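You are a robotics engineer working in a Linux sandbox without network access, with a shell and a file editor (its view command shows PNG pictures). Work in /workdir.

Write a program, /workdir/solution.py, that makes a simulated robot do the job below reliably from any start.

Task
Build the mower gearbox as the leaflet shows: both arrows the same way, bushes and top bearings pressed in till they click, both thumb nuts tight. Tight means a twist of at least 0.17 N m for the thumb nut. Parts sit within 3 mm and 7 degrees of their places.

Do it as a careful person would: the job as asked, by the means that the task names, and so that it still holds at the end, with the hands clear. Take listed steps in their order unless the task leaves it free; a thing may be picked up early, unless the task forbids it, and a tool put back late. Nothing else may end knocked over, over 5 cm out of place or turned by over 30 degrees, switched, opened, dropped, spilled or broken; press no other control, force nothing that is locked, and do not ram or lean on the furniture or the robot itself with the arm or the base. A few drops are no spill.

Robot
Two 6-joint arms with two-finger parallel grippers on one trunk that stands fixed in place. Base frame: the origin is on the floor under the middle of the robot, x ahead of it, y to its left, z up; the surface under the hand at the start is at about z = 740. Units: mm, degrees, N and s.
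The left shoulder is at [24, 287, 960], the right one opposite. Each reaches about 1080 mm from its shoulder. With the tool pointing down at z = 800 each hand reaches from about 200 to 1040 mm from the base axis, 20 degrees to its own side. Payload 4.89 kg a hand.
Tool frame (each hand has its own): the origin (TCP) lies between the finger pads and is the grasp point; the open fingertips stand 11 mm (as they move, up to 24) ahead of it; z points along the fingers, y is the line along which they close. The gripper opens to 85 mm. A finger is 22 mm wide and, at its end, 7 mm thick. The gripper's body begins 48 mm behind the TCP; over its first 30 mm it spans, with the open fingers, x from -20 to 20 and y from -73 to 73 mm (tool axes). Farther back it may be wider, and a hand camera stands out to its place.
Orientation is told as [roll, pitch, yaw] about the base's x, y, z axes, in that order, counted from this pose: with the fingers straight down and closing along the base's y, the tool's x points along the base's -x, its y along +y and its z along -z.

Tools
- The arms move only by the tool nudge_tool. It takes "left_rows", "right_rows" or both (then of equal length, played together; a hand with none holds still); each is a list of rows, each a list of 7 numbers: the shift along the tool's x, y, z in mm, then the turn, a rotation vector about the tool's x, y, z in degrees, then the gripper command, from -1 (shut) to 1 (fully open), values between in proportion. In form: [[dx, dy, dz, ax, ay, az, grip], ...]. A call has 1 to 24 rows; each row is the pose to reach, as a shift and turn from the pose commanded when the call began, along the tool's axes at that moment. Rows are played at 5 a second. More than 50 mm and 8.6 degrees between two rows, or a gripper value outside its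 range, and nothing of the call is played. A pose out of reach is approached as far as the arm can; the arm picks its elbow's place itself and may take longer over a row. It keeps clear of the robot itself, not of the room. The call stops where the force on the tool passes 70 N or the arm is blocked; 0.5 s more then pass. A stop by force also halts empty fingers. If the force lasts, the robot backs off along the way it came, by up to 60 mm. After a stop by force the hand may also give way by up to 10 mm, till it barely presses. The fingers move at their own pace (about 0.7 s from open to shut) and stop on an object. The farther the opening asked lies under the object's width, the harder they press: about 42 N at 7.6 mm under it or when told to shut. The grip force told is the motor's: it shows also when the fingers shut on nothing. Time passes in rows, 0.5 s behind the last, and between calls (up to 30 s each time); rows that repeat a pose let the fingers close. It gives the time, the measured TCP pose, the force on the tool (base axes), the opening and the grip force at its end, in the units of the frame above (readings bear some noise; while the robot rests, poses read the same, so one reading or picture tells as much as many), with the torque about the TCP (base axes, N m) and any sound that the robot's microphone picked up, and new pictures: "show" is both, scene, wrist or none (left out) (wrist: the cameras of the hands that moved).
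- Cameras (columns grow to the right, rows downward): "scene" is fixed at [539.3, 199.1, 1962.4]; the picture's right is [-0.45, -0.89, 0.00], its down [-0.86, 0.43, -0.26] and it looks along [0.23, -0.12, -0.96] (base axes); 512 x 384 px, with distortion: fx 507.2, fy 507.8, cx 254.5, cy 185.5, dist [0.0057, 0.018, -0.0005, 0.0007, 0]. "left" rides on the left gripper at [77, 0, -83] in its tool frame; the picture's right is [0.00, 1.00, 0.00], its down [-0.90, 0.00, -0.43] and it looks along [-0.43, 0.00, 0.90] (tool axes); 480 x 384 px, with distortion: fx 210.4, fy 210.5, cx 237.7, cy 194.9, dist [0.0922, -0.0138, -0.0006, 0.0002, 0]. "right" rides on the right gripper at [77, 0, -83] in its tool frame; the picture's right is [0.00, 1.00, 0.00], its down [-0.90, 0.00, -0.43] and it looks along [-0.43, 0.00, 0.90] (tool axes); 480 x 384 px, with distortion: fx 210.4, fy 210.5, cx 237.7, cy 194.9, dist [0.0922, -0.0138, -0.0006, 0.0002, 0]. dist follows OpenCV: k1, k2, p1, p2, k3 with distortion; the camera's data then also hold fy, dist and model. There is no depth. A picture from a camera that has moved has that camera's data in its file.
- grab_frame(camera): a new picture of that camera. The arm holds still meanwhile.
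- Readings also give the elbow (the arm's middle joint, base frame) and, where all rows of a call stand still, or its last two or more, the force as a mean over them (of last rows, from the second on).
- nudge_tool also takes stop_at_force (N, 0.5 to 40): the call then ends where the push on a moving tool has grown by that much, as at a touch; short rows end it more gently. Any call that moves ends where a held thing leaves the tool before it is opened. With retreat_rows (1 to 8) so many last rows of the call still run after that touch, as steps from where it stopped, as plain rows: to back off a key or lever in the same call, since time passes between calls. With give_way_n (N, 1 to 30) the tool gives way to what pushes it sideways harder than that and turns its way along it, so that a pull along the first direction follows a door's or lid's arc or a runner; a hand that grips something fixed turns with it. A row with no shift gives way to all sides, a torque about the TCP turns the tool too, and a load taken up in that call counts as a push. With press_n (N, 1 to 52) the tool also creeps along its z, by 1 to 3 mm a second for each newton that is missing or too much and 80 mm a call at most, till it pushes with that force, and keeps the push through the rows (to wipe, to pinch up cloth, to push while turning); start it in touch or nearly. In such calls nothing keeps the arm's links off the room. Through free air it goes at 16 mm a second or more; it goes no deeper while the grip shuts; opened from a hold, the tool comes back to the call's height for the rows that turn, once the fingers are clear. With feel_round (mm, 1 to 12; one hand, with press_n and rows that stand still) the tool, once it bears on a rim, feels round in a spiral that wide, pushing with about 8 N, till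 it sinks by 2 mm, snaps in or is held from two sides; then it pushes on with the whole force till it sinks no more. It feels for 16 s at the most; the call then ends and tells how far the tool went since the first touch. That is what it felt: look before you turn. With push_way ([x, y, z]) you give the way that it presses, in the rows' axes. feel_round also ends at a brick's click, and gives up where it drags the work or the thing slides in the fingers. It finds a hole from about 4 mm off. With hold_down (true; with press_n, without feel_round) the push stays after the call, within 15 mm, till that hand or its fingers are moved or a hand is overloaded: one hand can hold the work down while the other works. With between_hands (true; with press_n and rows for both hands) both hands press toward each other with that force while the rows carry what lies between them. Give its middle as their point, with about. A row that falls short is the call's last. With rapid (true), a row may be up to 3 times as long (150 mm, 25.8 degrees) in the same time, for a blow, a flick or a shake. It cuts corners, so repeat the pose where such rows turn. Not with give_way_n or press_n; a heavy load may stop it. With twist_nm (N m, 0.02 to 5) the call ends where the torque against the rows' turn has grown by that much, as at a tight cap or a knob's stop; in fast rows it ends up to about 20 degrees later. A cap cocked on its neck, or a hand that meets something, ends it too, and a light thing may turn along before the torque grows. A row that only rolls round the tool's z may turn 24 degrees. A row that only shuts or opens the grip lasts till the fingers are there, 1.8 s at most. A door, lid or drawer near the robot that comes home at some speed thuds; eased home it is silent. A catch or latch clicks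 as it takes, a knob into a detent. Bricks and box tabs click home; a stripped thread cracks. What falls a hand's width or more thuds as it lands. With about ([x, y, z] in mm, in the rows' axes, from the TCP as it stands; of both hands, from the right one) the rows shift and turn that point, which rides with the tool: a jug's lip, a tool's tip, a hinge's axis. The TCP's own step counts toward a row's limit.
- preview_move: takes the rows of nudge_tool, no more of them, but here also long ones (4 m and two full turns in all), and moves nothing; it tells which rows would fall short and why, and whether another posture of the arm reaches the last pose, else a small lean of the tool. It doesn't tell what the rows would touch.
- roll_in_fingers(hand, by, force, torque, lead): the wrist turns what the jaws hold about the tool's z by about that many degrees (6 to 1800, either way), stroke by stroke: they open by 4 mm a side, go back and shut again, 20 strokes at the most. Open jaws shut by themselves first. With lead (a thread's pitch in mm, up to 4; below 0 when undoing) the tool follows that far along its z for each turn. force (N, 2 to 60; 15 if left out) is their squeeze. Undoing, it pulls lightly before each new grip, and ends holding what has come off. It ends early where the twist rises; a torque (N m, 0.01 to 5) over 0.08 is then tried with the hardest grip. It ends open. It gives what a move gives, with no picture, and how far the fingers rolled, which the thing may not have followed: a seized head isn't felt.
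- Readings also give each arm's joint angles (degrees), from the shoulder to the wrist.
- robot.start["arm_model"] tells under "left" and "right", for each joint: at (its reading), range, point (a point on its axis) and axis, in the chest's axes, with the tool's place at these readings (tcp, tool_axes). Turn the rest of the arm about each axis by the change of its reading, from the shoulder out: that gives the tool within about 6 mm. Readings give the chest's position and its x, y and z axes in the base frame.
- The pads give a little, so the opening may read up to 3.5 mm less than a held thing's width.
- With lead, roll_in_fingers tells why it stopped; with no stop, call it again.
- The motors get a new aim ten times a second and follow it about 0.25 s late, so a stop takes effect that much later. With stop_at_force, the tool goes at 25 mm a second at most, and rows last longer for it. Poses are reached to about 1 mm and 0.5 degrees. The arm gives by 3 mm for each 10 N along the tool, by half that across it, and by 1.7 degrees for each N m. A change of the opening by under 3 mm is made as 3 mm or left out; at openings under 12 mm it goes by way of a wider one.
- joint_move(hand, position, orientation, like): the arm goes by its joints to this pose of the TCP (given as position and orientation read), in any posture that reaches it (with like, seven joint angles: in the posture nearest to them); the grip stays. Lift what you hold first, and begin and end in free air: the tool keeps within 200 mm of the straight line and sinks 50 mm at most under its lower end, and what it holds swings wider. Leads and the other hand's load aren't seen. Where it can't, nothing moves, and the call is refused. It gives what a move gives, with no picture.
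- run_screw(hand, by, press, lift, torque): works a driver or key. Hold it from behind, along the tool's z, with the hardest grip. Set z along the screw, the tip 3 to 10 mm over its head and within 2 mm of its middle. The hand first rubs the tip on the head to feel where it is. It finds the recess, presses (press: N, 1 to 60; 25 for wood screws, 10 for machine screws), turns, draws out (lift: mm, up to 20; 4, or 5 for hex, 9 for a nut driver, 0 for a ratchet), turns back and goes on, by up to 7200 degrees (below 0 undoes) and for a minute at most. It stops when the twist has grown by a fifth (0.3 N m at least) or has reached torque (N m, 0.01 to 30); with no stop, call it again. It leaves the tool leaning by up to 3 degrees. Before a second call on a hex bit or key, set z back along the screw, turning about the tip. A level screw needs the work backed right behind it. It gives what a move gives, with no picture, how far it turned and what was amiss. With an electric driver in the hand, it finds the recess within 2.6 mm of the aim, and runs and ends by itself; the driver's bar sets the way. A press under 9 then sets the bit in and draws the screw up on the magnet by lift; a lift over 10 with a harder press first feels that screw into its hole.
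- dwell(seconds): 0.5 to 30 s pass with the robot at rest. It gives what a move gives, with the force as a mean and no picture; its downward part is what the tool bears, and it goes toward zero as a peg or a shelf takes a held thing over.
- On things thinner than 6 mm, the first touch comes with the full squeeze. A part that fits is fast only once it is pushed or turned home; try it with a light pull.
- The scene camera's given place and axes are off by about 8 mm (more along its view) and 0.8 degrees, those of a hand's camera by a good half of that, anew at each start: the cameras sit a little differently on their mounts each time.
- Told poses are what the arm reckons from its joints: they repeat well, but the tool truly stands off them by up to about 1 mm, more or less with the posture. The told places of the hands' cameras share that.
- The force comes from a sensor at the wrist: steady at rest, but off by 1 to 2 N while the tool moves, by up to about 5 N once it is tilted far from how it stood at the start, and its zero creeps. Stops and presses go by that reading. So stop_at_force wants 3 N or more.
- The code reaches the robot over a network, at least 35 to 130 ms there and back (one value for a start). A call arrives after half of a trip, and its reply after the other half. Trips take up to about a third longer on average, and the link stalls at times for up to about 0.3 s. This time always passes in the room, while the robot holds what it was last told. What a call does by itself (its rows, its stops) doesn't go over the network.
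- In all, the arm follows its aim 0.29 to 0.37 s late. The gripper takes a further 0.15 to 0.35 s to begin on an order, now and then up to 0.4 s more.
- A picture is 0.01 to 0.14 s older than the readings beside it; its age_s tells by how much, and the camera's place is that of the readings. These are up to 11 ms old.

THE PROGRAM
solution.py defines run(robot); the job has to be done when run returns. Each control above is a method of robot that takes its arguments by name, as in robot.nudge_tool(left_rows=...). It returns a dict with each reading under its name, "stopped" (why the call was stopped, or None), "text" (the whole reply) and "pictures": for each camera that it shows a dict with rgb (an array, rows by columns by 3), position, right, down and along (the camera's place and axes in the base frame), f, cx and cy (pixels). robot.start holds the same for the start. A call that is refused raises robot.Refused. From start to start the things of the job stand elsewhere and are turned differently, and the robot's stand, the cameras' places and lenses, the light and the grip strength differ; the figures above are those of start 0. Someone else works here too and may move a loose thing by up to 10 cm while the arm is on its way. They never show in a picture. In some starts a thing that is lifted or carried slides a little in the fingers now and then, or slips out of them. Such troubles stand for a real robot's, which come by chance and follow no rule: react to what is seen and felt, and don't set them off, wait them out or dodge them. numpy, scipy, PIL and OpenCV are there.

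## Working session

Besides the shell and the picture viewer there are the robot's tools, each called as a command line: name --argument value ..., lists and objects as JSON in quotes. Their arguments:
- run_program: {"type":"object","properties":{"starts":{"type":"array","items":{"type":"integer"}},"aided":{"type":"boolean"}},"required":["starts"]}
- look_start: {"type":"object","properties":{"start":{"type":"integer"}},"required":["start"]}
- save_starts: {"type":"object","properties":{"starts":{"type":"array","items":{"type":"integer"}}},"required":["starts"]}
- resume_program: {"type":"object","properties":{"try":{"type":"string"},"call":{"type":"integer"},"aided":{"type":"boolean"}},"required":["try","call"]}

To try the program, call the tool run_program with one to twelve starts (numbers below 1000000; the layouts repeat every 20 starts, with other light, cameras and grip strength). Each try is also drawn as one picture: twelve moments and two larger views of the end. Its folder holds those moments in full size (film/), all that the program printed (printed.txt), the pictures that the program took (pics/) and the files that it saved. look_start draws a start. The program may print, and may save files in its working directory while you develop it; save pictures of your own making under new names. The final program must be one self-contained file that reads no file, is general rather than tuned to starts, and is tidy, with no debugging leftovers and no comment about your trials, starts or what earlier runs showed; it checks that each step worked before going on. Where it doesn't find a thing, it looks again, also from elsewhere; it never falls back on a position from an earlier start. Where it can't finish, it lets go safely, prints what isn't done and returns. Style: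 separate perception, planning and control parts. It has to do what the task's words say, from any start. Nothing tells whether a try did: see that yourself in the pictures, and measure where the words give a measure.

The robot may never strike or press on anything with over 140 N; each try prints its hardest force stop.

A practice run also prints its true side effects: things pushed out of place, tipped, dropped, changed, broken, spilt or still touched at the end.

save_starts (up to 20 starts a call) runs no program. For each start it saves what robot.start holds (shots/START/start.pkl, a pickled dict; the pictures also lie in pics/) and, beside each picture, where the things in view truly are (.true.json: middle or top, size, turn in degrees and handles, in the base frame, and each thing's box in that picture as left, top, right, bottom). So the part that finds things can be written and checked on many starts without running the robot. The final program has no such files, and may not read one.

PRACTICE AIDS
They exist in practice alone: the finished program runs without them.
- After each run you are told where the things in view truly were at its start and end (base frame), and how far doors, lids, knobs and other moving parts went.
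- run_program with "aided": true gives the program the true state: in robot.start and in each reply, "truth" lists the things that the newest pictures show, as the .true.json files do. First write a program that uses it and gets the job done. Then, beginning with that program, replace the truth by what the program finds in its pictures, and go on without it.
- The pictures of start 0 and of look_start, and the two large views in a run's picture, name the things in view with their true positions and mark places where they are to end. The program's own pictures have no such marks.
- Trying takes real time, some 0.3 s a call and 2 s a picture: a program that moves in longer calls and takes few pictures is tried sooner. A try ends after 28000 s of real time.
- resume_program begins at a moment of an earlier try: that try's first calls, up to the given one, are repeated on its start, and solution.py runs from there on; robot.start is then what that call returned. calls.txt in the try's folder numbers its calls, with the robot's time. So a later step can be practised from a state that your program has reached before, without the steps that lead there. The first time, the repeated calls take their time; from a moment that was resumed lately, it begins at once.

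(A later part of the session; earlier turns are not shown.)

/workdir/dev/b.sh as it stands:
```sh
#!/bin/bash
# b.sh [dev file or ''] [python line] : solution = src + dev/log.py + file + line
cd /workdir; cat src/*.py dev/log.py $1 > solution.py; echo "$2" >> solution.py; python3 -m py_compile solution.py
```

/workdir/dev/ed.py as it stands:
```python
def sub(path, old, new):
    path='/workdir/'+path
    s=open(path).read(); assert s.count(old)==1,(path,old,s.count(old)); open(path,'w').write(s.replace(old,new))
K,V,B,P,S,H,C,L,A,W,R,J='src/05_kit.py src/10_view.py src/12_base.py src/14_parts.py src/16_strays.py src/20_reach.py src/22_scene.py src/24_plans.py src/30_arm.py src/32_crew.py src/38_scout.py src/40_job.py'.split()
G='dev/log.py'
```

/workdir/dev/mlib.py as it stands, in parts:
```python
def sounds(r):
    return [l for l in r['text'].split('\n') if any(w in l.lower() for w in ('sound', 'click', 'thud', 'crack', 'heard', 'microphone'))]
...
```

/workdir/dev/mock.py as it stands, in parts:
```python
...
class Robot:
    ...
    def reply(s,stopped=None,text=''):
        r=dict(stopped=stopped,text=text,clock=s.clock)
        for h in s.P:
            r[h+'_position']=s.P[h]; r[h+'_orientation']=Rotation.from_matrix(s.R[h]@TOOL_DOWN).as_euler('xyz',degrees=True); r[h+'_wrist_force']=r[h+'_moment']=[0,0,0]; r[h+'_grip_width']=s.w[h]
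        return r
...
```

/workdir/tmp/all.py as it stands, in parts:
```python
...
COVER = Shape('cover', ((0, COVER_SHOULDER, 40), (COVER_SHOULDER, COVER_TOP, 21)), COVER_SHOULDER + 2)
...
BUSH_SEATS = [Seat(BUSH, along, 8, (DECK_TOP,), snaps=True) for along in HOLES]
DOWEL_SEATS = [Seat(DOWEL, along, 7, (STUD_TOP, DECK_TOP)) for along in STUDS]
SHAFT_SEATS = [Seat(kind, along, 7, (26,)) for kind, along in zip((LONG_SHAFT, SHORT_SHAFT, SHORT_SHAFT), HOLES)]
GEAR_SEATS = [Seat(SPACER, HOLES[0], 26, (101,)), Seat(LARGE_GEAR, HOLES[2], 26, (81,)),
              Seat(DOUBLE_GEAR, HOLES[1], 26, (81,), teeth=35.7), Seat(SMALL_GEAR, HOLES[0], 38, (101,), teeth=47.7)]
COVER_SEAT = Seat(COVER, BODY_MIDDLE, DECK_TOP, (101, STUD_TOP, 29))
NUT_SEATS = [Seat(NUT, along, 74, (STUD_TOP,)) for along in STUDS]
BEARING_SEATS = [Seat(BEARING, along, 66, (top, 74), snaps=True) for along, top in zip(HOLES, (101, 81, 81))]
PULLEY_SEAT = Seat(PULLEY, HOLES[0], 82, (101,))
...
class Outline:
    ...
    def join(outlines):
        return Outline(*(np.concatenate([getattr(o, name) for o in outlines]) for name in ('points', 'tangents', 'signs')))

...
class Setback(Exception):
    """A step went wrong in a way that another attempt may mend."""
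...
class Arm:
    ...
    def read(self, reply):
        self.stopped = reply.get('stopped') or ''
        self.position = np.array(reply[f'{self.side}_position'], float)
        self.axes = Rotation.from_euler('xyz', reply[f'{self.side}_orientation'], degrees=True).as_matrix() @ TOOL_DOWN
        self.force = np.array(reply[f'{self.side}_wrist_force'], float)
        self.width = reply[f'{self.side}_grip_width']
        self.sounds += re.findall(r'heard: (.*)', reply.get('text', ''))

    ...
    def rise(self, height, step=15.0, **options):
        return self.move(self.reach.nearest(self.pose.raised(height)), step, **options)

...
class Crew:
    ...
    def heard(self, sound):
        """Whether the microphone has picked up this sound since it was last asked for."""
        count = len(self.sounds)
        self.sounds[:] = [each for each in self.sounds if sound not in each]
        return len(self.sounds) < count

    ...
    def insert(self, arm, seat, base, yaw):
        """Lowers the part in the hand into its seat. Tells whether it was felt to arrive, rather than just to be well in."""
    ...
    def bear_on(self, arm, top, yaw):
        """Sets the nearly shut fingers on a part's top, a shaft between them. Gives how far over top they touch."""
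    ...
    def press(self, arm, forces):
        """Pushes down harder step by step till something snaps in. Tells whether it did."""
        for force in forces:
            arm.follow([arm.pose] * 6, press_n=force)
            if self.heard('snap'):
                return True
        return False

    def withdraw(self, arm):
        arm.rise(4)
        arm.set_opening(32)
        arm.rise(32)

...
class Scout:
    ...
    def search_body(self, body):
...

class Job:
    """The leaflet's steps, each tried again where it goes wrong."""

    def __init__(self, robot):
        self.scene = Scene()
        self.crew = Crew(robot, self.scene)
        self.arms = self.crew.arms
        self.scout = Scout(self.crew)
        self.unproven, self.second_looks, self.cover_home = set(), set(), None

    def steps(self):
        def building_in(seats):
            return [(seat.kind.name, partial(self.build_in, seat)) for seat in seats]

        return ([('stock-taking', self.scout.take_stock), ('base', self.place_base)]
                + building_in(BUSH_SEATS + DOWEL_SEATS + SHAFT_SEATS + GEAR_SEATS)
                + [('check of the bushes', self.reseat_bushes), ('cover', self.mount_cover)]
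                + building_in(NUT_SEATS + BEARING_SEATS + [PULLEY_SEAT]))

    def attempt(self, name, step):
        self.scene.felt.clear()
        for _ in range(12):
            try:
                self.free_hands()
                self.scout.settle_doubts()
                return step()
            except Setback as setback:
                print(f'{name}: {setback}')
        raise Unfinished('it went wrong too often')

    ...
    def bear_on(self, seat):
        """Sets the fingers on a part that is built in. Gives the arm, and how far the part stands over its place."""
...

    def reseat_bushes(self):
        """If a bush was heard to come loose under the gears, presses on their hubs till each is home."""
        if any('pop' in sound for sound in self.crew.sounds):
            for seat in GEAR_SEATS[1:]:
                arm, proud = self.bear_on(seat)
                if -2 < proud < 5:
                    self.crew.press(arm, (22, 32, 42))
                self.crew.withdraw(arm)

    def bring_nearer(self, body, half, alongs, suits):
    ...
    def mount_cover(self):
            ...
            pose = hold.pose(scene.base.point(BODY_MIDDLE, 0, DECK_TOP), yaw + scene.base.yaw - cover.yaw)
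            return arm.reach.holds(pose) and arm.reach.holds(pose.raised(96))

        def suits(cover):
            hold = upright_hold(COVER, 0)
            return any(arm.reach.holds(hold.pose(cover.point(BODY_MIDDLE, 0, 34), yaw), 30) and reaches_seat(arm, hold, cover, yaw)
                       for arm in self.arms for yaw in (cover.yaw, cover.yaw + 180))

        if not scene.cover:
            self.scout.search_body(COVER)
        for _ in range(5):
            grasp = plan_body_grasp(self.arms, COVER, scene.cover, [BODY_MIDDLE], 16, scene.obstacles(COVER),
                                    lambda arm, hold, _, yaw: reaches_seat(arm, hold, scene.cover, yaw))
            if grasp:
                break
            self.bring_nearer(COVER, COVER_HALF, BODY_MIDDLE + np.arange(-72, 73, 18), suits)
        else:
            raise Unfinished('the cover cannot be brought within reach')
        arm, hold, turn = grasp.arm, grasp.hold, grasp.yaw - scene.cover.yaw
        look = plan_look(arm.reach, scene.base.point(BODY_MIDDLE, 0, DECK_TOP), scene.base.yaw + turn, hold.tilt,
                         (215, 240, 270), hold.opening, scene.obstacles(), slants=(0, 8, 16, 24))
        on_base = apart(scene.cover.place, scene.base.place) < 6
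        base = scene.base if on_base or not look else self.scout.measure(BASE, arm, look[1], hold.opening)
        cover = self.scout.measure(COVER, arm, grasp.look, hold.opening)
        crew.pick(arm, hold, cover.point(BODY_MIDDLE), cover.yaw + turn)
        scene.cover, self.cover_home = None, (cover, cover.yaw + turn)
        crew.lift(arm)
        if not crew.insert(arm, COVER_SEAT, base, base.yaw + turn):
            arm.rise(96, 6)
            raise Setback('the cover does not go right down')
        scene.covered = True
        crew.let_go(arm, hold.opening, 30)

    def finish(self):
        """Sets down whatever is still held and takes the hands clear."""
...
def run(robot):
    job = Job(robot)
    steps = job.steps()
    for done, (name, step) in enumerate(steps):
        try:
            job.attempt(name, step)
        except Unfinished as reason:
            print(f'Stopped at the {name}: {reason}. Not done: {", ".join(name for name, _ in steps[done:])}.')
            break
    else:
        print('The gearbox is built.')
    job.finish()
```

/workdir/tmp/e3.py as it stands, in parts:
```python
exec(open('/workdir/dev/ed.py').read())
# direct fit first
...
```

```bash
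cd /workdir; cp -r src tmp/src_026b; cat > tmp/e.py <<'E'
exec(open('/workdir/dev/ed.py').read())
sub(A,"""self.sounds += re.findall(r'heard: (.*)', reply.get('text', ''))""","""self.sounds += [word for line in re.findall(r'heard: (.*)', reply.get('text', '')) for word in re.findall(r'\\w+', line)]""")
sub(W,"[each for each in self.sounds if sound not in each]","[each for each in self.sounds if each != sound]")
sub(J,'''    def reseat_bushes(self):
        """If a bush was heard to come loose under the gears, presses on their hubs till each is home."""
        if any('pop' in sound for sound in self.crew.sounds):
            for seat in GEAR_SEATS[1:]:
                arm, proud = self.bear_on(seat)
                if -2 < proud < 5:
                    self.crew.press(arm, (22, 32, 42))
                self.crew.withdraw(arm)
''','''    def reseat(self, seats):
        """If a bush or a bearing was heard to pop loose, presses on the topmost part of each shaft."""
        pops = self.crew.sounds.count('pop')
        for seat in seats if pops > self.pops_mended else ():
            arm, proud = self.bear_on(seat)
            if -2 < proud < 5:
                self.crew.press(arm, (22, 32, 42))
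            self.crew.withdraw(arm)
        self.pops_mended = pops
        self.check_nothing_popped()

    def check_nothing_popped(self):
        if self.crew.sounds.count('pop') > self.pops_mended:
            raise Setback('something was heard to pop loose')
''')
sub(J,"self.unproven, self.second_looks, self.cover_home = set(), set(), None","self.unproven, self.second_looks, self.cover_home, self.pops_mended = set(), set(), None, 0")
sub(J,'''                + building_in(BUSH_SEATS + DOWEL_SEATS + SHAFT_SEATS + GEAR_SEATS)
                + [('check of the bushes', self.reseat_bushes), ('cover', self.mount_cover)]
                + building_in(NUT_SEATS + BEARING_SEATS + [PULLEY_SEAT]))
''','''                + building_in(BUSH_SEATS + DOWEL_SEATS + SHAFT_SEATS + GEAR_SEATS) + [('cover', self.mount_cover)]
                + building_in(NUT_SEATS + BEARING_SEATS + [PULLEY_SEAT])
                + [('check of the bearings', partial(self.reseat, BEARING_SEATS[1:] + [PULLEY_SEAT]))])
''')
sub(J,'''        if not scene.cover:
            self.scout.search_body(COVER)
''','''        self.reseat(GEAR_SEATS[1:])
        if not scene.cover:
            self.scout.search_body(COVER)
''')
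sub(J,'''        if not crew.insert(arm, COVER_SEAT, base, base.yaw + turn):
            arm.rise(96, 6)
            raise Setback('the cover does not go right down')
''','''        if not crew.insert(arm, COVER_SEAT, base, base.yaw + turn) or self.popped():
            arm.rise(96, 6)
            raise Setback('the cover does not go right down, or a bush has popped loose under it')
''')
sub(J,'''        self.check_nothing_popped()

    def check_nothing_popped(self):
        if self.crew.sounds.count('pop') > self.pops_mended:
            raise Setback('something was heard to pop loose')
''','''        if self.popped():
            raise Setback('something has popped loose again')

    def popped(self):
        return self.crew.sounds.count('pop') > self.pops_mended
''')
sub(J,"for seat in seats if pops > self.pops_mended else ():","for seat in seats if self.popped() else ():")
sub(J,'''            except Setback as setback:
                print(f'{name}: {setback}')
        raise''','''            except (Setback, *MISREADINGS) as setback:
                print(f'{name}: {setback}')
        raise''')
sub(J,'''class Job:
''','''MISREADINGS = (ValueError, IndexError, cv2.error)    # what a fit can end in when a picture shows too little


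class Job:
''')
sub(J,'''    for done, (name, step) in enumerate(steps):
        try:
            job.attempt(name, step)
        except Unfinished as reason:
            print(f'Stopped at the {name}: {reason}. Not done: {", ".join(name for name, _ in steps[done:])}.')
            break
    else:
        print('The gearbox is built.')
    job.finish()''','''    try:
        while steps:
            job.attempt(*steps[0])
            del steps[0]
        print('The gearbox is built.')
    except Exception as reason:
        print(f'Stopped: {reason}. Not done: {", ".join(name for name, _ in steps)}.')
    job.finish()''')
E
python3 tmp/e.py; cat >> dev/log.py <<'E'
_exc_print = print
def print(*a, **k):
    import sys
    e = sys.exc_info()[1]
    if e is not None and not isinstance(e, (Setback, Unfinished)): _exc_print('BUG', traceback.format_exc()[-1200:])
    _exc_print(*a, **k)
E
time python3 dev/mock.py 14 15 16 17 18 19 2>&1 | tail -30
```

```text
== 14 The gearbox is built.
   r22* r24* l80[-100  -30] l22 l22 l22/-28* l22 l12 l12 l10 l10 l10 l18 l22 l22 l22 r42 r23 r23 r24 r24 r24/-10 r22 clock 979 cpu 13
== 15 The gearbox is built.
   l22* l22* r80[-80  60] l22 l22 l22/-10 l12 r12/-10 l10 l10 l10/-10 l18 l22 l22 l22 r42 r23 r23 r24 l24 r24/-19 r22 clock 970 cpu 11
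== 16 The gearbox is built.
   l22* l22* r80[-120   90] l22 l22 l22 l12 l12/-10 l10 l10 l10/-10 l18 l22 l22 l22 r42 r23 r23/-10* r23 r24 r24 r24/-28* r24 r22 clock 993 cpu 11
== 17 The gearbox is built.
   r23* r24* l80[-10 -30] l22 r22 r22/-10 r12 l12 l10 l10 l10 l18 l22/-28* l22 l22 l22 r42 r23 r23 r24 r24 r24 r22 clock 990 cpu 13
== 18 The gearbox is built.
   l18* l24* l24* l80[-50 -50] l22 l22 l22/-19 l12 l12/-10 l10 l10 l10 l18 l22 l22 l22/-19 r42/-8 r23 r23/-19* r23 r24 r24 r24 r22 clock 993 cpu 14
== 19 The gearbox is built.
   r80[-120   10] l22 l22 l22 l12 l12 l10 l10 l10 l18 l22 l22 l22 r42/-16 r23 r23/-10* r23 r24 r24 r24 r22 clock 962 cpu 9
real	1m10.838s
user	1m10.294s
sys	0m0.307s
```

```bash
cd /workdir; dev/b.sh dev/slip.py "SLIP['p']=0.1"; cp -r src tmp/src_027
```

```text
(no output)
```

run_program --starts '[14,15,16,17,18,19]' --aided true

```text
start 14: the program ran to its end; ended at 1796 s after 729 calls; force stops 0; side effects: none; picture: runs/027_start14/film.png
truly, at the start (base frame, mm): gearbox base middle [870.0, 33.0, 783.0], turned -91.0 degrees; long shaft middle [919.0, 283.0, 793.0], turned -113.0 degrees; short shaft middle [904.0, 246.0, 783.0], turned -113.0 degrees; short shaft middle [888.0, 209.0, 783.0], turned -113.0 degrees; gear spacer middle [796.0, 308.0, 746.0], turned -152.0 degrees; large gear middle [815.0, 428.0, 752.0], turned -91.0 degrees; double gear middle [907.0, 376.0, 756.0], turned 152.0 degrees; small gear middle [624.0, 173.0, 750.0], turned -130.0 degrees; gearbox cover middle [942.0, -335.0, 768.0], turned 144.0 degrees; hollow dowel middle [613.0, 444.0, 751.0], turned -40.0 degrees; hollow dowel middle [698.0, 26.0, 751.0], turned -104.0 degrees; belt pulley middle [735.0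, -151.0, 751.0], turned 84.0 degrees; bronze bush middle [1012.0, 125.0, 749.0], turned -37.0 degrees; bronze bush middle [690.0, 308.0, 749.0], turned -121.0 degrees; bronze bush middle [760.0, 351.0, 749.0], turned 92.0 degrees; top bearing middle [920.0, -143.0, 748.0], turned -63.0 degrees
truly, at the end (base frame, mm): gearbox base middle [772.0, -1.0, 783.0], turned -91.0 degrees; small gear middle [773.0, 48.0, 788.0], turned -133.0 degrees; gearbox cover middle [771.0, -1.0, 786.0], turned -91.0 degrees; belt pulley middle [772.0, 47.0, 835.0], turned 55.0 degrees; top bearing middle [772.0, 5.0, 815.0], turned -28.0 degrees; top bearing middle [771.0, -38.0, 815.0], turned -121.0 degrees; thumb nut middle [774.0, 91.0, 821.0], turned -169.0 degrees; thumb nut middle [770.0, -93.0, 821.0], turned -90.0 degrees
bush: the bush has slipped out of the fingers
dowel: the dowel has slipped out of the fingers
dowel: the dowel has slipped out of the fingers
short shaft: the short shaft has slipped out of the fingers
large gear: the large gear is not where it was
The gearbox is built.
clock 1795.4 cpu 185

start 15: the program ran to its end; ended at 3369 s after 1545 calls; force stops 0; side effects: gb bearing2 on the floor; picture: runs/027_start15/film.png
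truly, at the start (base frame, mm): gearbox base middle [839.0, -74.0, 783.0], turned -83.0 degrees; long shaft middle [905.0, 203.0, 793.0], turned -81.0 degrees; short shaft middle [911.0, 163.0, 783.0], turned -81.0 degrees; short shaft middle [918.0, 124.0, 783.0], turned -81.0 degrees; gear spacer middle [804.0, 219.0, 746.0], turned 48.0 degrees; large gear middle [706.0, -51.0, 752.0], turned -173.0 degrees; double gear middle [652.0, 216.0, 756.0], turned -6.0 degrees; small gear middle [730.0, 43.0, 750.0], turned -78.0 degrees; gearbox cover middle [864.0, -372.0, 768.0], turned -83.0 degrees; hollow dowel middle [952.0, -199.0, 751.0], turned 179.0 degrees; hollow dowel middle [950.0, 273.0, 751.0], turned 63.0 degrees; belt pulley middle [749.0, -352.0, 751.0], turned 76.0 degrees; bronze bush middle [762.0, 372.0, 749.0], turned 124.0 degrees; bronze bush middle [939.0, 55.0, 749.0], turned 160.0 degrees; bronze bush middle [666.0, 349.0, 749.0], turned -48.0 degrees; top bearing middle [1002.0, -162.0, 748.0], turned 17.0 degrees
truly, at the end (base frame, mm): gearbox base middle [778.0, 8.0, 783.0], turned -83.0 degrees; long shaft middle [772.0, 56.0, 794.0], turned 82.0 degrees; short shaft middle [778.0, 14.0, 784.0], turned -50.0 degrees; short shaft middle [782.0, -29.0, 784.0], turned -34.0 degrees; large gear middle [782.0, -29.0, 778.0], turned -177.0 degrees; double gear middle [778.0, 14.0, 782.0], turned -6.0 degrees; small gear middle [772.0, 57.0, 788.0], turned -74.0 degrees; gearbox cover middle [778.0, 8.0, 786.0], turned -83.0 degrees; belt pulley middle [749.0, -352.0, 751.0], turned 76.0 degrees; top bearing middle [1002.0, -162.0, 748.0], turned 17.0 degrees; top bearing middle [1040.0, -347.0, 748.0], turned 119.0 degrees; thumb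 nut middle [767.0, 99.0, 821.0], turned 2.0 degrees; thumb nut middle [789.0, -83.0, 821.0], turned -130.0 degrees
bush: the bush has slipped out of the fingers
bush: the bush is not where it was
long shaft: the long shaft has slipped out of the fingers
top bearing: the top bearing has slipped out of the fingers
top bearing: there is no way to take the top bearing
top bearing: there is no way to take the top bearing
top bearing: there is no way to take the top bearing
top bearing: there is no way to take the top bearing
top bearing: there is no way to take the top bearing
top bearing: there is no way to take the top bearing
top bearing: there is no way to take the top bearing
top bearing: there is no way to take the top bearing
top bearing: there is no way to take the top bearing
top bearing: there is no way to take the top bearing
top bearing: there is no way to take the top bearing
Stopped: it went wrong too often. Not done: top bearing, top bearing, top bearing, pulley, check of the bearings.
clock 3369.2 cpu 719

start 16: the program ran to its end; ended at 1878 s after 756 calls; force stops 0; side effects: none; picture: runs/027_start16/film.png
truly, at the start (base frame, mm): gearbox base middle [857.0, -84.0, 783.0], turned 135.0 degrees; long shaft middle [927.0, 283.0, 793.0], turned -83.0 degrees; short shaft middle [932.0, 243.0, 783.0], turned -83.0 degrees; short shaft middle [937.0, 204.0, 783.0], turned -83.0 degrees; gear spacer middle [828.0, 213.0, 746.0], turned -10.0 degrees; large gear middle [708.0, 145.0, 752.0], turned -15.0 degrees; double gear middle [667.0, 49.0, 756.0], turned -130.0 degrees; small gear middle [680.0, 382.0, 750.0], turned 56.0 degrees; gearbox cover middle [846.0, -346.0, 768.0], turned 61.0 degrees; hollow dowel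 middle [957.0, 112.0, 751.0], turned 142.0 degrees; hollow dowel middle [669.0, 330.0, 751.0], turned 148.0 degrees; belt pulley middle [684.0, -269.0, 751.0], turned 63.0 degrees; bronze bush middle [885.0, 110.0, 749.0], turned 64.0 degrees; bronze bush middle [769.0, 356.0, 749.0], turned 117.0 degrees; bronze bush middle [823.0, 125.0, 749.0], turned 6.0 degrees; top bearing middle [1013.0, -61.0, 748.0], turned 58.0 degrees
truly, at the end (base frame, mm): gearbox base middle [744.0, -1.0, 783.0], turned 134.0 degrees; gearbox cover middle [744.0, -1.0, 786.0], turned 134.0 degrees; belt pulley middle [778.0, -35.0, 835.0], turned -105.0 degrees; top bearing middle [719.0, 26.0, 815.0], turned 115.0 degrees; top bearing middle [749.0, -5.0, 815.0], turned 103.0 degrees; thumb nut middle [808.0, -67.0, 821.0], turned 136.0 degrees; thumb nut middle [680.0, 65.0, 821.0], turned -62.0 degrees
bush: the bush is not where it was
long shaft: the long shaft has slipped out of the fingers
large gear: the large gear has slipped out of the fingers
thumb nut: the thumb nut has slipped out of the fingers
top bearing: the top bearing has slipped out of the fingers
pulley: the pulley has slipped out of the fingers
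The gearbox is built.
clock 1878.2 cpu 196

start 17: the program ran to its end; ended at 940 s after 501 calls; force stops 0; side effects: gb dowel1 on the floor; picture: runs/027_start17/film.png
truly, at the start (base frame, mm): gearbox base middle [741.0, 47.0, 783.0], turned 180.0 degrees; long shaft middle [918.0, 241.0, 793.0], turned -96.0 degrees; short shaft middle [914.0, 201.0, 783.0], turned -96.0 degrees; short shaft middle [910.0, 161.0, 783.0], turned -96.0 degrees; gear spacer middle [689.0, 200.0, 746.0], turned 33.0 degrees; large gear middle [1041.0, 175.0, 752.0], turned -37.0 degrees; double gear middle [766.0, 325.0, 756.0], turned -144.0 degrees; small gear middle [842.0, 178.0, 750.0], turned -35.0 degrees; gearbox cover middle [823.0, -345.0, 768.0], turned -22.0 degrees; hollow dowel middle [751.0, 136.0, 751.0], turned -81.0 degrees; hollow dowel middle [626.0, 294.0, 751.0], turned 118.0 degrees; belt pulley middle [735.0, -193.0, 751.0], turned 14.0 degrees; bronze bush middle [850.0, -75.0, 749.0], turned 134.0 degrees; bronze bush middle [907.0, -34.0, 749.0], turned -37.0 degrees; bronze bush middle [763.0, 458.0, 749.0], turned 179.0 degrees; top bearing middle [718.0, -120.0, 748.0], turned -52.0 degrees
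truly, at the end (base frame, mm): gearbox base middle [733.0, 20.0, 783.0], turned -180.0 degrees; long shaft middle [918.0, 241.0, 793.0], turned -96.0 degrees; short shaft middle [914.0, 201.0, 783.0], turned -96.0 degrees; short shaft middle [910.0, 161.0, 783.0], turned -96.0 degrees; gear spacer middle [689.0, 200.0, 746.0], turned 33.0 degrees; large gear middle [1041.0, 175.0, 752.0], turned -37.0 degrees; double gear middle [766.0, 325.0, 756.0], turned -144.0 degrees; small gear middle [842.0, 178.0, 750.0], turned -35.0 degrees; gearbox cover middle [823.0, -345.0, 768.0], turned -22.0 degrees; hollow dowel middle [825.0, 20.0, 758.0], turned 144.0 degrees; belt pulley middle [735.0, -193.0, 751.0], turned 14.0 degrees; bronze bush middle [739.0, 20.0, 757.0], turned 126.0 degrees; bronze bush middle [696.0, 19.0, 757.0], turned 71.0 degrees; bronze bush middle [782.0, 20.0, 757.0], turned 94.0 degrees; top bearing middle [718.0, -120.0, 748.0], turned -52.0 degrees; top bearing middle [653.0, -273.0, 748.0], turned 154.0 degrees
bush: the bush has slipped out of the fingers
bush: the bush has slipped out of the fingers
dowel: the dowel has slipped out of the fingers
Stopped: the dowel cannot be found. Not done: dowel, long shaft, short shaft, short shaft, spacer, large gear, double gear, small gear, cover, thumb nut, thumb nut, top bearing, top bearing, top bearing, pulley, check of the bearings.
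clock 940.5 cpu 127

start 18: the program ran to its end; ended at 1757 s after 839 calls; force stops 0; side effects: none; picture: runs/027_start18/film.png
truly, at the start (base frame, mm): gearbox base middle [830.0, 50.0, 783.0], turned -90.0 degrees; long shaft middle [896.0, 365.0, 793.0], turned -91.0 degrees; short shaft middle [895.0, 325.0, 783.0], turned -91.0 degrees; short shaft middle [895.0, 285.0, 783.0], turned -91.0 degrees; gear spacer middle [728.0, 106.0, 746.0], turned 170.0 degrees; large gear middle [662.0, 167.0, 752.0], turned 154.0 degrees; double gear middle [752.0, 528.0, 756.0], turned 175.0 degrees; small gear middle [1040.0, 393.0, 750.0], turned 60.0 degrees; gearbox cover middle [942.0, -216.0, 768.0], turned 134.0 degrees; hollow dowel middle [686.0, 540.0, 751.0], turned -72.0 degrees; hollow dowel middle [963.0, 203.0, 751.0], turned -131.0 degrees; belt pulley middle [683.0, -249.0, 751.0], turned 70.0 degrees; bronze bush middle [763.0, 253.0, 749.0], turned 44.0 degrees; bronze bush middle [953.0, 85.0, 749.0], turned -22.0 degrees; bronze bush middle [823.0, 257.0, 749.0], turned 126.0 degrees; top bearing middle [724.0, -56.0, 748.0], turned -40.0 degrees
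truly, at the end (base frame, mm): gearbox base middle [771.0, 16.0, 783.0], turned -90.0 degrees; long shaft middle [771.0, -21.0, 794.0], turned 126.0 degrees; short shaft middle [771.0, 22.0, 784.0], turned 26.0 degrees; short shaft middle [779.0, 1.0, 795.0], turned 31.0 degrees; gear spacer middle [771.0, 65.0, 772.0], turned -160.0 degrees; large gear middle [645.0, -205.0, 752.0], turned 77.0 degrees; double gear middle [752.0, 528.0, 756.0], turned 175.0 degrees; small gear middle [1040.0, 393.0, 750.0], turned 60.0 degrees; gearbox cover middle [942.0, -216.0, 768.0], turned 134.0 degrees; hollow dowel middle [771.0, 108.0, 758.0], turned 169.0 degrees; hollow dowel middle [771.0, -76.0, 758.0], turned -158.0 degrees; belt pulley middle [683.0, -250.0, 751.0], turned 71.0 degrees; bronze bush middle [771.0, 65.0, 757.0], turned 48.0 degrees; bronze bush middle [771.0, -21.0, 758.0], turned -140.0 degrees; bronze bush middle [771.0, 22.0, 757.0], turned 67.0 degrees; top bearing middle [681.0, -54.0, 748.0], turned -43.0 degrees
dowel: the dowel has slipped out of the fingers
short shaft: the short shaft has slipped out of the fingers
short shaft: the short shaft has slipped out of the fingers
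short shaft: there is no way to take the short shaft
short shaft: something is in the way where the short shaft was to stand
short shaft: something is in the way where the short shaft was to stand
short shaft: something is in the way where the short shaft was to stand
large gear: the large gear does not go into its place
large gear: the large gear does not go into its place
large gear: the large gear has slipped out of the fingers
Stopped: the large gear cannot be found. Not done: large gear, double gear, small gear, cover, thumb nut, thumb nut, top bearing, top bearing, top bearing, pulley, check of the bearings.
clock 1757.0 cpu 344

start 19: the program ran to its end; ended at 1704 s after 668 calls; force stops 0; side effects: none; picture: runs/027_start19/film.png
truly, at the start (base frame, mm): gearbox base middle [862.0, -3.0, 783.0], turned 172.0 degrees; long shaft middle [817.0, 271.0, 793.0], turned -68.0 degrees; short shaft middle [832.0, 233.0, 783.0], turned -68.0 degrees; short shaft middle [846.0, 196.0, 783.0], turned -68.0 degrees; gear spacer middle [958.0, 274.0, 746.0], turned -66.0 degrees; large gear middle [728.0, 335.0, 752.0], turned -73.0 degrees; double gear middle [692.0, 508.0, 756.0], turned 174.0 degrees; small gear middle [884.0, 465.0, 750.0], turned 174.0 degrees; gearbox cover middle [998.0, -250.0, 768.0], turned -20.0 degrees; hollow dowel middle [677.0, 409.0, 751.0], turned -98.0 degrees; hollow dowel middle [794.0, 127.0, 751.0], turned 77.0 degrees; belt pulley middle [752.0, -395.0, 751.0], turned 177.0 degrees; bronze bush middle [915.0, 143.0, 749.0], turned 152.0 degrees; bronze bush middle [944.0, 221.0, 749.0], turned -80.0 degrees; bronze bush middle [875.0, 353.0, 749.0], turned -66.0 degrees; top bearing middle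 [828.0, -227.0, 748.0], turned -30.0 degrees
truly, at the end (base frame, mm): gearbox base middle [751.0, 8.0, 783.0], turned 172.0 degrees; small gear middle [799.0, 1.0, 788.0], turned 171.0 degrees; gearbox cover middle [750.0, 8.0, 786.0], turned 172.0 degrees; belt pulley middle [798.0, 2.0, 835.0], turned -6.0 degrees; top bearing middle [756.0, 7.0, 815.0], turned 2.0 degrees; top bearing middle [713.0, 13.0, 815.0], turned 142.0 degrees; thumb nut middle [659.0, 20.0, 821.0], turned 15.0 degrees; thumb nut middle [842.0, -5.0, 821.0], turned -117.0 degrees
bush: the bush has slipped out of the fingers
bush: the bush is not where it was
dowel: the dowel has slipped out of the fingers
long shaft: the long shaft has slipped out of the fingers
thumb nut: the thumb nut has slipped out of the fingers
The gearbox is built.
clock 1704.3 cpu 203
```

```bash
cd /workdir; for s in 14 15 16 17 18 19; do echo == $s; grep "FORCED\|left the tool" runs/027_start$s/notes.txt | cut -c1-170; done; echo; awk '/STEP top bearing/{f=1} f' runs/027_start15/notes.txt | head -24 | cut -c1-250; echo;  awk '/STEP dowel/{f=1} f' runs/027_start17/notes.txt | head -30 | cut -c1-250
```

```text
== 14
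[210 373]    !! left nudge_tool [806.9, 12.9, 822.5] [-0.2, 1.2, 0.8] 0.0 [] stopped in row 11 (left hand): the held thing left the tool []
[302 569] FORCED SLIP dowel foot [744.71 -49.85 793.8 ] w 0.0
[339 639]    !! left nudge_tool [681.7, 30.2, 810.9] [-0.4, 1.3, 1.8] 0.0 [] stopped in row 6 (left hand): the held thing left the tool []
[411 785]    !! left nudge_tool [846.9, 118.5, 855.6] [0.3, 1.8, 0.6] 0.0 [] stopped in row 10 (left hand): the held thing left the tool []
[667 1679]    !! right nudge_tool [772.4, 46.8, 858.2] [-0.9, 0.8, -1.5] 30.0 [] stopped in row 3 (right hand): the held thing left the tool []
== 15
[189 319] FORCED SLIP bush foot [783.7  -29.45 768.  ] w 0.0
[269 480]    !! left nudge_tool [783.1, -29.8, 809.3] [0.2, 0.1, -0.7] 29.9 [] stopped in row 3 (left hand): the held thing left the tool []
[317 578]    !! left nudge_tool [878.0, 172.8, 885.0] [0.4, 0.3, -0.5] 0.0 [] stopped in row 6 (left hand): the held thing left the tool []
[535 1362] FORCED SLIP top bearing foot [753.06  -1.14 844.1 ] w 0.0
== 16
[284 551] FORCED SLIP long shaft foot [925.6  283.92 780.3 ] w 0.0
[339 692] FORCED SLIP short shaft foot [717.59  25.45 753.79] w 9.7
[369 752] FORCED SLIP large gear foot [721.92  95.58 822.2 ] w 0.0
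[513 1056] FORCED SLIP thumb nut foot [ 696.7  -107.95  782.2 ] w 0.0
[614 1574]    !! right nudge_tool [778.7, -36.0, 859.6] [0.5, -1.0, 0.2] 31.3 [] stopped in row 3 (right hand): the held thing left the tool []
[627 1599] FORCED SLIP top bearing foot [748.78  -4.72 815.8 ] w 0.0
[725 1803]    !! right nudge_tool [684.5, -269.1, 814.1] [0.3, -1.8, 0.0] 0.0 [] stopped in row 6 (right hand): the held thing left the tool []
== 17
[114 194] FORCED SLIP bush foot [780.68  19.4  777.9 ] w 0.0
[213 404] FORCED SLIP bush foot [739.15  19.67 777.3 ] w 0.0
[352 698] FORCED SLIP dowel foot [638.59  19.4  837.2 ] w 0.0
== 18
[206 365]    !! left nudge_tool [757.7, 173.0, 842.5] [0.3, 0.2, -0.4] 0.0 [] stopped in row 24 (left hand): the held thing left the tool []
[362 651]    !! left nudge_tool [854.8, 200.5, 857.2] [0.4, -0.4, 0.2] 0.0 [] stopped in row 8 (left hand): the held thing left the tool []
[409 771] FORCED SLIP short shaft foot [770.87 -20.31 793.51] w 0.0
[716 1507]    !! left nudge_tool [767.4, -42.1, 881.5] [0.1, 0.2, 0.1] 0.0 [] stopped in row 11 (left hand): the held thing left the tool []
== 19
[127 225] FORCED SLIP bush foot [806.11  33.45 798.2 ] w 0.0
[280 547]    !! left nudge_tool [664.4, 130.5, 811.2] [-0.3, 0.4, -0.8] 0.0 [] stopped in row 18 (left hand): the held thing left the tool []
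[344 679]    !! left nudge_tool [804.1, 74.7, 876.2] [-0.3, 0.3, -0.6] 0.0 [] stopped in row 17 (left hand): the held thing left the tool []
[536 1289]    !! right nudge_tool [704.3, -77.6, 789.8] [-0.3, -0.1, -0.3] 0.0 [] stopped in row 4 (right hand): the held thing left the tool []

[524 1340] STEP top bearing cpu 150
[527 1345]   body [776.94  13.76 740.35] 97.12 moved [-0.13 -0.    0.35] -0.12 0.78 173
[529 1349]   locate top bearing [ 685.19 -204.39  740.  ] moved [ 0.21 -0.21  0.  ]
[532 1355]   picked right top bearing yaw -83 tilt 0 lean 0 w 24.0 [-1.3  0.7  1.1] tips 8.0
[534 1361]    !! right nudge_tool [752.6, -1.3, 876.3] [-1.7, 1.3, 0.7] 30.8 ['thud']  []
[535 1362]    !! right nudge_tool [752.7, -1.7, 876.2] [-1.6, 1.2, 0.8] 0.0 ['thud']  []
[535 1362] FORCED SLIP top bearing foot [753.06  -1.14 844.1 ] w 0.0
[538 1366] PRINT top bearing: the top bearing has slipped out of the fingers
[545 1377]   strays top bearing 3 last [753.06  -1.14 740.  ] [('top bearing [736.6 -15.4 747.7] yaw 2 tilt 98', 0.41, 0.85)]
[551 1402]   examined 3 top bearing [736.1 -25.6 745.8] yaw 184 tilt 73 0.44 0.83 truth ([1002.0, -162.0, 748.0], 0)
[601 1468]   strays top bearing 24 last [753.06  -1.14 740.  ] []
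[607 1494]   strays top bearing 3 last [753.06  -1.14 740.  ] []
[607 1494] PRINT top bearing: there is no way to take the top bearing
[613 1521]   strays top bearing 3 last [736.06 -25.64 745.84] [('top bearing [723.8  61.8 745.5] yaw 192 tilt 71', 0.32, 0.75)]
[619 1547]   examined 3 top bearing [722.5  68.2 744.8] yaw 182 tilt 74 0.41 0.92 truth ([1002.0, -162.0, 748.0], 0)
[669 1616]   strays top bearing 24 last [736.06 -25.64 745.84] [('top bearing [738.6 -66.1 748.7] yaw 184 tilt 68', 0.35, 0.68), ('top bearing [742.   53.8 801. ] yaw 182 tilt 62', 0.34, 0.66), ('top bearing [ 791.8 -107.5  745. ] yaw 100 tilt 98', 0
[675 1643]   examined 3 top bearing [738.1 -64.9 746.1] yaw 193 tilt 73 0.41 0.91 truth ([1002.0, -162.0, 748.0], 0)
[681 1654]   examined 3 top bearing [742.8  54.  799.2] yaw 182 tilt 71 0.32 0.64 truth ([1002.0, -162.0, 748.0], 0)
[681 1654] PRINT top bearing: there is no way to take the top bearing
[687 1669]   strays top bearing 3 last [722.5   68.25 744.78] [('top bearing [739.5  48.  799.2] yaw 189 tilt 94', 0.29, 0.66), ('top bearing [718.  157.5 740. ] yaw 16 tilt 73', 0.25, 0.61)]
[693 1693]   examined 3 top bearing [740.2  48.8 797.5] yaw 192 tilt 86 0.23 0.4 truth ([1002.0, -162.0, 748.0], 0)
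[699 1707]   examined 3 top bearing [718.2 162.8 740. ] yaw 26 tilt 62 0.15 0.21 truth ([1002.0, -162.0, 748.0], 0)
[749 1775]   strays top bearing 24 last [722.5   68.25 744.78] [('top bearing [726.2  59.2 744.3] yaw 0 tilt 100', 0.32, 0.66), ('top bearing [ 755.2 -106.8  744.3] yaw 78 tilt 74', 0.28, 0.69)]
[756 1805]   examined 3 top bearing [724.5  53.  746.1] yaw 184 tilt 70 0.41 0.91 truth ([1002.0, -162.0, 748.0], 0)

[324 635] STEP dowel cpu 101
[327 640]   body [739.01  19.84 739.43] 0.06 moved [ 0.05 -0.11 -0.57] -0.06 0.84 263
[329 644]   locate dowel [751.67 136.73 740.  ] moved [0.12 0.75 0.  ]
[332 650]   picked right dowel yaw -45 tilt 0 lean 0 w 12.0 [ 0.5  0.8 -0.4] tips 13.1
[338 668]   lowered 6.9 end 2.5 yaw 180 F [ 0.2  0.4 -0.5] w 12.0
[340 671] STEP dowel cpu 102
[344 681]   body [737.44  19.54 740.31] 0.16 moved [-1.57 -0.29  0.31] 0.09 0.65 228
[346 684]   locate dowel [625.45 293.84 740.  ] moved [-0.85  0.61  0.  ]
[349 690]   picked left dowel yaw 1 tilt 0 lean 0 w 12.0 [ 0.1 -0.3 -0.3] tips 12.8
[351 697]    !! left nudge_tool [638.6, 19.4, 874.3] [0.3, 0.4, -0.6] 18.8 ['thud']  []
[352 698]    !! left nudge_tool [638.7, 19.4, 874.4] [0.0, 0.0, -0.5] 0.0 ['thud, thud, thud']  []
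[352 698] FORCED SLIP dowel foot [638.59  19.4  837.2 ] w 0.0
[355 702] PRINT dowel: the dowel has slipped out of the fingers
[362 712]   strays dowel 3 last [638.59  19.4  740.  ] [('dowel [712.2 163.8 740. ] yaw 102 tilt 86', 0.37, 0.89), ('dowel [660.  210.5 740. ] yaw -6 tilt 96', 0.33, 0.78)]
[368 726]   examined 3 dowel [714.5 164.5 740. ] yaw 100 tilt 84 0.24 0.61 truth ([825.0, 20.0, 758.0], 0)
[374 738]   examined 3 dowel [662.5 214.8 740. ] yaw 20 tilt 98 0.29 0.63 truth ([825.0, 20.0, 758.0], 0)
[425 806]   strays dowel 24 last [638.59  19.4  740.  ] [('dowel [640.4  18.5 757. ] yaw 0 tilt 0', 0.36, 0.73), ('dowel [586.6  49.4 740. ] yaw 89 tilt 92', 0.23, 0.64), ('dowel [1087.2 -788.   740. ] yaw 129 tilt 90', 0.5, 0.6)]
[431 823]   examined 3 dowel [632.4  21.  758.8] yaw -4 tilt 88 0.21 0.16 truth ([825.0, 20.0, 758.0], 0)
[437 836]   examined 3 dowel [577.1  52.1 740.2] yaw 78 tilt 90 0.11 -0.18 truth ([825.0, 20.0, 758.0], 0)
[443 847]   strays dowel 3 last [638.59  19.4  740.  ] [('dowel [713.  163.8 740. ] yaw 100 tilt 82', 0.35, 0.9), ('dowel [660.8 211.  740. ] yaw 0 tilt 89', 0.31, 0.75)]
[493 918]   strays dowel 24 last [638.59  19.4  740.  ] [('dowel [640.7  18.5 753. ] yaw 0 tilt 0', 0.35, 0.71)]
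[500 936]   examined 3 dowel [632.9  29.  756.2] yaw 166 tilt 90 0.22 0.18 truth ([825.0, 20.0, 758.0], 0)
[500 936] PRINT Stopped: the dowel cannot be found. Not done: dowel, long shaft, short shaft, short shaft, spacer, large gear, double gear, small gear, cover, thumb nut, thumb nut, top bearing, top bearing, top bearing, pulley, check of the bearings.
[501 940] PRINT clock 940.5 cpu 127
```

```bash
cd /workdir; awk '/STEP long shaft/{f=1} f' runs/027_start18/notes.txt | head -130 | cut -c1-270
```

```text
[338 603] STEP long shaft cpu 52
[341 607]   body [770.84  23.02 740.35] 89.87 moved [0.06 0.28 0.35] -0.04 0.75 248
[343 611]   locate long shaft [895.09 365.82 746.  ] moved [-0.09 -0.4   0.  ]
[346 618]   picked left long shaft yaw 96 tilt 0 lean 0 w 10.0 [ 0.3 -0.5  0.2] tips 76.0
[351 632]   lowered 6.9 end 2.5 yaw 270 F [ 0.2 -1.8  0. ] w 10.0
[353 635] STEP short shaft cpu 53
[355 637]   body [771.1   23.01 740.17] 89.89 moved [ 0.26 -0.01  0.17] 0.02 0.73 227
[357 640]   locate short shaft [894.99 286.22 746.  ] moved [ 0.56 -0.    0.  ]
[360 647]   picked left short shaft yaw -90 tilt 0 lean 0 w 10.0 [0.5 0.2 0.6] tips 56.4
[362 651]    !! left nudge_tool [854.8, 200.5, 857.2] [0.4, -0.4, 0.2] 0.0 [] stopped in row 8 (left hand): the held thing left the tool []
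[365 655] PRINT short shaft: the short shaft has slipped out of the fingers
[372 664]   body [894.76 325.62 740.41] 89.35 moved [-0.05 -0.6   0.41] -0.11 0.75 182
[372 664]   rack Frame(place=array([894.76, 325.62, 740.  ]), yaw=89.35390961587656) Frame(place=array([894.81, 326.22, 740.  ]), yaw=89.45970353663897)
[372 664]   strays short shaft 3 last [854.98 200.42 740.  ] [('short shaft [923.5 393.8 740. ] yaw 65 tilt 55', 0.76, 1.31), ('short shaft [872.5 237.9 740. ] yaw 0 tilt 0', 0.38, 1.22), ('short shaft [713.5  40.  740. ] yaw 229 tilt 55', 0.61, 0.95)]
[378 698]   examined 3 short shaft [937.  382.2 740. ] yaw 265 tilt 70 0.27 0.2 truth ([895.0, 325.0, 783.0], 0)
[384 712]   examined 3 short shaft [873.  238.7 740. ] yaw 0 tilt 0 0.59 1.37 truth ([874.0, 238.0, 777.0], 0)
[387 719]   body [770.98  23.3  740.43] 89.91 moved [-0.12  0.29  0.43] 0.02 0.71 223
[389 724]   locate short shaft [894.91 325.66 746.  ] moved [0.14 0.04 0.  ]
[392 730]   picked left short shaft yaw 153 tilt 0 lean 0 w 10.0 [0.4 0.2 0.5] tips 55.7
[397 745]   lowered 7.3 end 2.5 yaw 270 F [-0.8 -0.7  0.3] w 10.0
[399 748] STEP short shaft cpu 82
[401 752]   body [770.59  22.59 740.43] 89.97 moved [-0.39 -0.71  0.43] 0.05 0.67 242
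[403 756]   locate short shaft [873.48 238.84 740.  ] moved [0.5  0.17 0.  ]
[406 762]   picked left short shaft yaw -93 tilt 0 lean 0 w 10.0 [ 0.2 -0.1  0.4] tips 56.4
[409 771] FORCED SLIP short shaft foot [770.87 -20.31 793.51] w 0.0
[412 775] PRINT short shaft: the short shaft has slipped out of the fingers
[419 786]   rack None Frame(place=array([894.76, 325.62, 740.  ]), yaw=89.35390961587656)
[419 786]   strays short shaft 3 last [771.16 -20.31 740.  ] [('short shaft [796.2 170.8 740. ] yaw 68 tilt 66', 0.46, 1.02), ('short shaft [770.   65.2 766. ] yaw 0 tilt 0', 0.41, 0.62), ('short shaft [588. -55. 740.] yaw 89 tilt 92', 0.31, 0.67)]
[425 827]   examined 3 short shaft [798.8 159.5 740. ] yaw 346 tilt 58 0.1 -0.28 truth ([771.0, 22.0, 784.0], 0)
[431 842]   examined 3 short shaft [770.   65.8 766. ] yaw 0 tilt 0 0.49 0.8 truth ([771.0, 22.0, 784.0], 0)
[481 913]   body [894.91 326.07 739.52] 89.37 moved [ 0.14  0.45 -0.48] 0.02 0.69 215
[481 913]   rack Frame(place=array([894.91, 326.07, 740.  ]), yaw=89.37003162502528) Frame(place=array([894.76, 325.62, 740.  ]), yaw=89.35390961587656)
[481 913]   strays short shaft 24 last [771.16 -20.31 740.  ] [('short shaft [770.   65.5 766. ] yaw 0 tilt 0', 0.47, 0.91), ('short shaft [778.5  -1.2 758. ] yaw 0 tilt 0', 0.57, 0.87), ('short shaft [816.9 -51.8 744.5] yaw 89 tilt 90', 0.61, 0.81)]
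[487 954]   examined 3 short shaft [778.   -0.8 758. ] yaw 0 tilt 0 0.5 0.72 truth ([779.0, -2.0, 795.0], 0)
[494 974]   examined 3 short shaft [816.7 -47.3 742. ] yaw 89 tilt 89 0.65 0.87 truth ([779.0, -2.0, 795.0], 0)
[494 974] PRINT short shaft: there is no way to take the short shaft
[500 989]   rack None Frame(place=array([894.91, 326.07, 740.  ]), yaw=89.37003162502528)
[500 989]   strays short shaft 3 last [816.66 -47.31 742.01] [('short shaft [771.   65.2 766. ] yaw 0 tilt 0', 0.6, 1.4), ('short shaft [716.  158.2 740. ] yaw 117 tilt 56', 0.6, 1.18), ('short shaft [779.5  -1.8 758. ] yaw 0 tilt 0', 0.67, 0.96)]
[506 1028]   examined 3 short shaft [770.2  64.8 766. ] yaw 0 tilt 0 0.58 0.85 truth ([771.0, 22.0, 784.0], 0)
[512 1042]   examined 3 short shaft [714.  166.8 743.2] yaw 50 tilt 60 0.16 -0.14 truth ([771.0, 22.0, 784.0], 0)
[561 1111]   body [894.79 326.1  739.42] 89.42 moved [-0.12  0.02 -0.58] 0.05 0.61 163
[561 1111]   rack Frame(place=array([894.79, 326.1 , 740.  ]), yaw=89.41959729180903) Frame(place=array([894.91, 326.07, 740.  ]), yaw=89.37003162502528)
[561 1111]   strays short shaft 24 last [816.66 -47.31 742.01] [('short shaft [771.2  65.5 766. ] yaw 0 tilt 0', 0.5, 0.86), ('short shaft [815.9 -24.6 740. ] yaw 89 tilt 67', 0.41, 0.7), ('short shaft [778.7  -0.1 758. ] yaw 0 tilt 0', 0.39, 0.71)]
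[568 1154]   examined 3 short shaft [819.9 -19.1 740. ] yaw 262 tilt 68 0.4 0.65 truth ([779.0, -2.0, 795.0], 0)
[574 1167]   examined 3 short shaft [778.7  -0.3 758. ] yaw 0 tilt 0 0.51 0.72 truth ([779.0, -2.0, 795.0], 0)
[577 1173]   locate short shaft [770.46  66.06 766.  ] moved [0.21 1.31 0.  ]
[580 1180]   picked left short shaft yaw 73 tilt 0 lean 0 w 9.6 [-0.1  0.4  0.4] tips 56.3
[584 1188]   lowered 19.0 end -3.5 yaw 74 F [-0.2  0.5  0. ] w 9.6
[585 1189] PRINT short shaft: something is in the way where the short shaft was to stand
[588 1194]   lowered 19.0 end -3.5 yaw 78 F [-0.9  0.7  0.5] w 9.6
[589 1196] PRINT short shaft: something is in the way where the short shaft was to stand
[592 1201]   lowered 18.9 end -3.5 yaw 82 F [-0.3  0.3  0.2] w 9.6
[593 1202] PRINT short shaft: something is in the way where the short shaft was to stand
[596 1207]   lowered 18.8 end -3.5 yaw 86 F [-0.2  0.7 -0.2] w 9.6
[598 1210]   set down [765. 354. 740.] 86 0
[601 1213]   body [770.46  22.46 740.64] 89.9 moved [-0.13 -0.13  0.64] -0.07 0.67 238
[603 1216]   locate short shaft [761.82 353.7  740.  ] moved [-3.18 -0.3   0.  ]
[606 1223]   picked left short shaft yaw 81 tilt 0 lean 0 w 9.6 [0.2 0.3 0.3] tips 56.2
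[611 1236]   lowered 6.8 end 2.5 yaw 90 F [-0.7  0.5  0.3] w 9.6
[613 1239] STEP spacer cpu 235
[616 1242]   body [770.57  22.55 740.64] 89.93 moved [0.11 0.09 0.64] 0.03 0.65 186
[618 1245]   locate spacer [728.92 186.9  740.  ] moved [-0.08  0.9   0.  ]
[621 1251]   picked left spacer yaw 52 tilt 0 lean 0 w 17.6 [-0.1  0.6  0.1] tips 4.4
[626 1265]   lowered 24.5 end 21.5 yaw 90 F [0.2 0.9 0. ] w 17.2
[628 1268] STEP large gear cpu 236
[631 1271]   body [770.46  22.49 740.47] 89.91 moved [-0.11 -0.06  0.47] -0.03 0.62 172
[633 1274]   locate large gear [661.31 167.82 740.  ] moved [-0.48  0.39  0.  ]
[636 1280]   picked left large gear yaw 94 tilt 0 lean 0 w 22.0 [0.1 0.5 0.2] tips 13.2
[640 1288]   lowered 91.9 end 21.5 yaw 90 F [ 0.3  0.1 -2.4] w 22.0
[642 1306]    !! left nudge_tool [767.9, -17.9, 867.8] [-0.1, 0.6, 0.2] 21.2 [] stopped in row 2 (left hand): it sank and bears again, or is held from two sides []
[644 1308]   lowered 90.6 end 21.5 yaw 90 F [ 0.6  0.6 -1.9] w 21.2
[646 1327]    !! left nudge_tool [767.0, -18.6, 867.5] [0.0, 0.3, 6.4] 21.2 ['pop']  []
[648 1329]   lowered 89.7 end 21.5 yaw 90 F [ 0.3 -0.2 -2.4] w 21.2
[649 1330] PRINT large gear: the large gear does not go into its place
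[652 1337]   lowered 2.6 end -3.5 yaw 88 F [ 0.   0.9 -1.6] w 21.2
[654 1339]   set down [ 753. -162.  740.] 88 0
[661 1351]   strays large gear 3 last [ 753. -162.  740.] [('large gear [ 751.8 -161.5  740. ] yaw 0 tilt 0', 0.67, 1.4), ('large gear [726.   14.  757.3] yaw 328 tilt 144', 0.35, 0.61)]
[667 1377]   examined 3 large gear [ 752.5 -161.5  740. ] yaw 0 tilt 0 0.69 1.41 truth ([753.0, -163.0, 752.0], 0)
[670 1382]   body [770.49  22.58 740.61] 89.96 moved [0.03 0.08 0.61] 0.06 0.59 166
[670 1382]   body [770.48  22.52 740.62] 89.96 moved [0.03 0.03 0.62] 0.05 0.6 169
[672 1385]   locate large gear [ 752.54 -161.6   740.  ] moved [ 0.04 -0.1   0.  ]
[675 1391]   picked left large gear yaw 134 tilt 0 lean 0 w 22.0 [0.1 0.3 0.9] tips 13.4
[679 1399]   lowered 90.6 end 21.5 yaw 90 F [ 0.1  0.7 -1.9] w 22.0
[681 1418]    !! left nudge_tool [773.2, -20.0, 867.2] [-0.4, -0.2, 5.8] 21.2 []  []
[683 1420]   lowered 89.3 end 21.5 yaw 90 F [-0.3 -0.6 -2.1] w 21.2
[685 1440]    !! left nudge_tool [773.4, -19.7, 866.3] [0.0, -0.1, 6.6] 21.2 []  []
[687 1442]   lowered 88.7 end 21.5 yaw 90 F [-0.2  0.3 -1.7] w 21.2
[688 1442] PRINT large gear: the large gear does not go into its place
[691 1450]   lowered 2.2 end -3.5 yaw 88 F [-0.1  0.4 -1.2] w 21.2
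[693 1452]   set down [ 753. -162.  740.] 88 0
[700 1464]   strays large gear 3 last [ 753. -162.  740.] [('large gear [ 752.2 -160.8  740. ] yaw 0 tilt 0', 0.68, 1.41), ('large gear [779.   -0.8 756.8] yaw 315 tilt 89', 0.51, 0.72)]
[706 1488]   examined 3 large gear [ 752.5 -160.5  740. ] yaw 0 tilt 0 0.65 1.37 truth ([753.0, -162.0, 752.0], 0)
[709 1494]   body [770.5   23.23 740.3 ] 89.97 moved [0.02 0.71 0.3 ] 0.02 0.66 186
[711 1496]   locate large gear [ 752.69 -160.51  740.  ] moved [ 0.19 -0.01  0.  ]
[714 1502]   picked left large gear yaw 134 tilt 0 lean 0 w 22.0 [0.4 0.4 0.5] tips 13.2
[716 1507]    !! left nudge_tool [767.4, -42.1, 881.5] [0.1, 0.2, 0.1] 0.0 [] stopped in row 11 (left hand): the held thing left the tool []
[719 1512] PRINT large gear: the large gear has slipped out of the fingers
[726 1524]   strays large gear 3 last [767.42 -41.42 740.  ] []
[776 1606]   strays large gear 24 last [767.42 -41.42 740.  ] [('large gear [732.2 -11.2 760.3] yaw 179 tilt 91', 0.38, 0.76)]
[782 1637]   examined 3 large gear [743.2   1.6 758. ] yaw 0 tilt 0 0.02 -0.27 truth ([645.0, -205.0, 752.0], 0)
[788 1650]   strays large gear 3 last [767.42 -41.42 740.  ] []
[838 1732]   strays large gear 24 last [767.42 -41.42 740.  ] []
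[838 1732] PRINT Stopped: the large gear cannot be found. Not done: large gear, double gear, small gear, cover, thumb nut, thumb nut, top bearing, top bearing, top bearing, pulley, check of the bearings.
[839 1757] PRINT clock 1757.0 cpu 344
```

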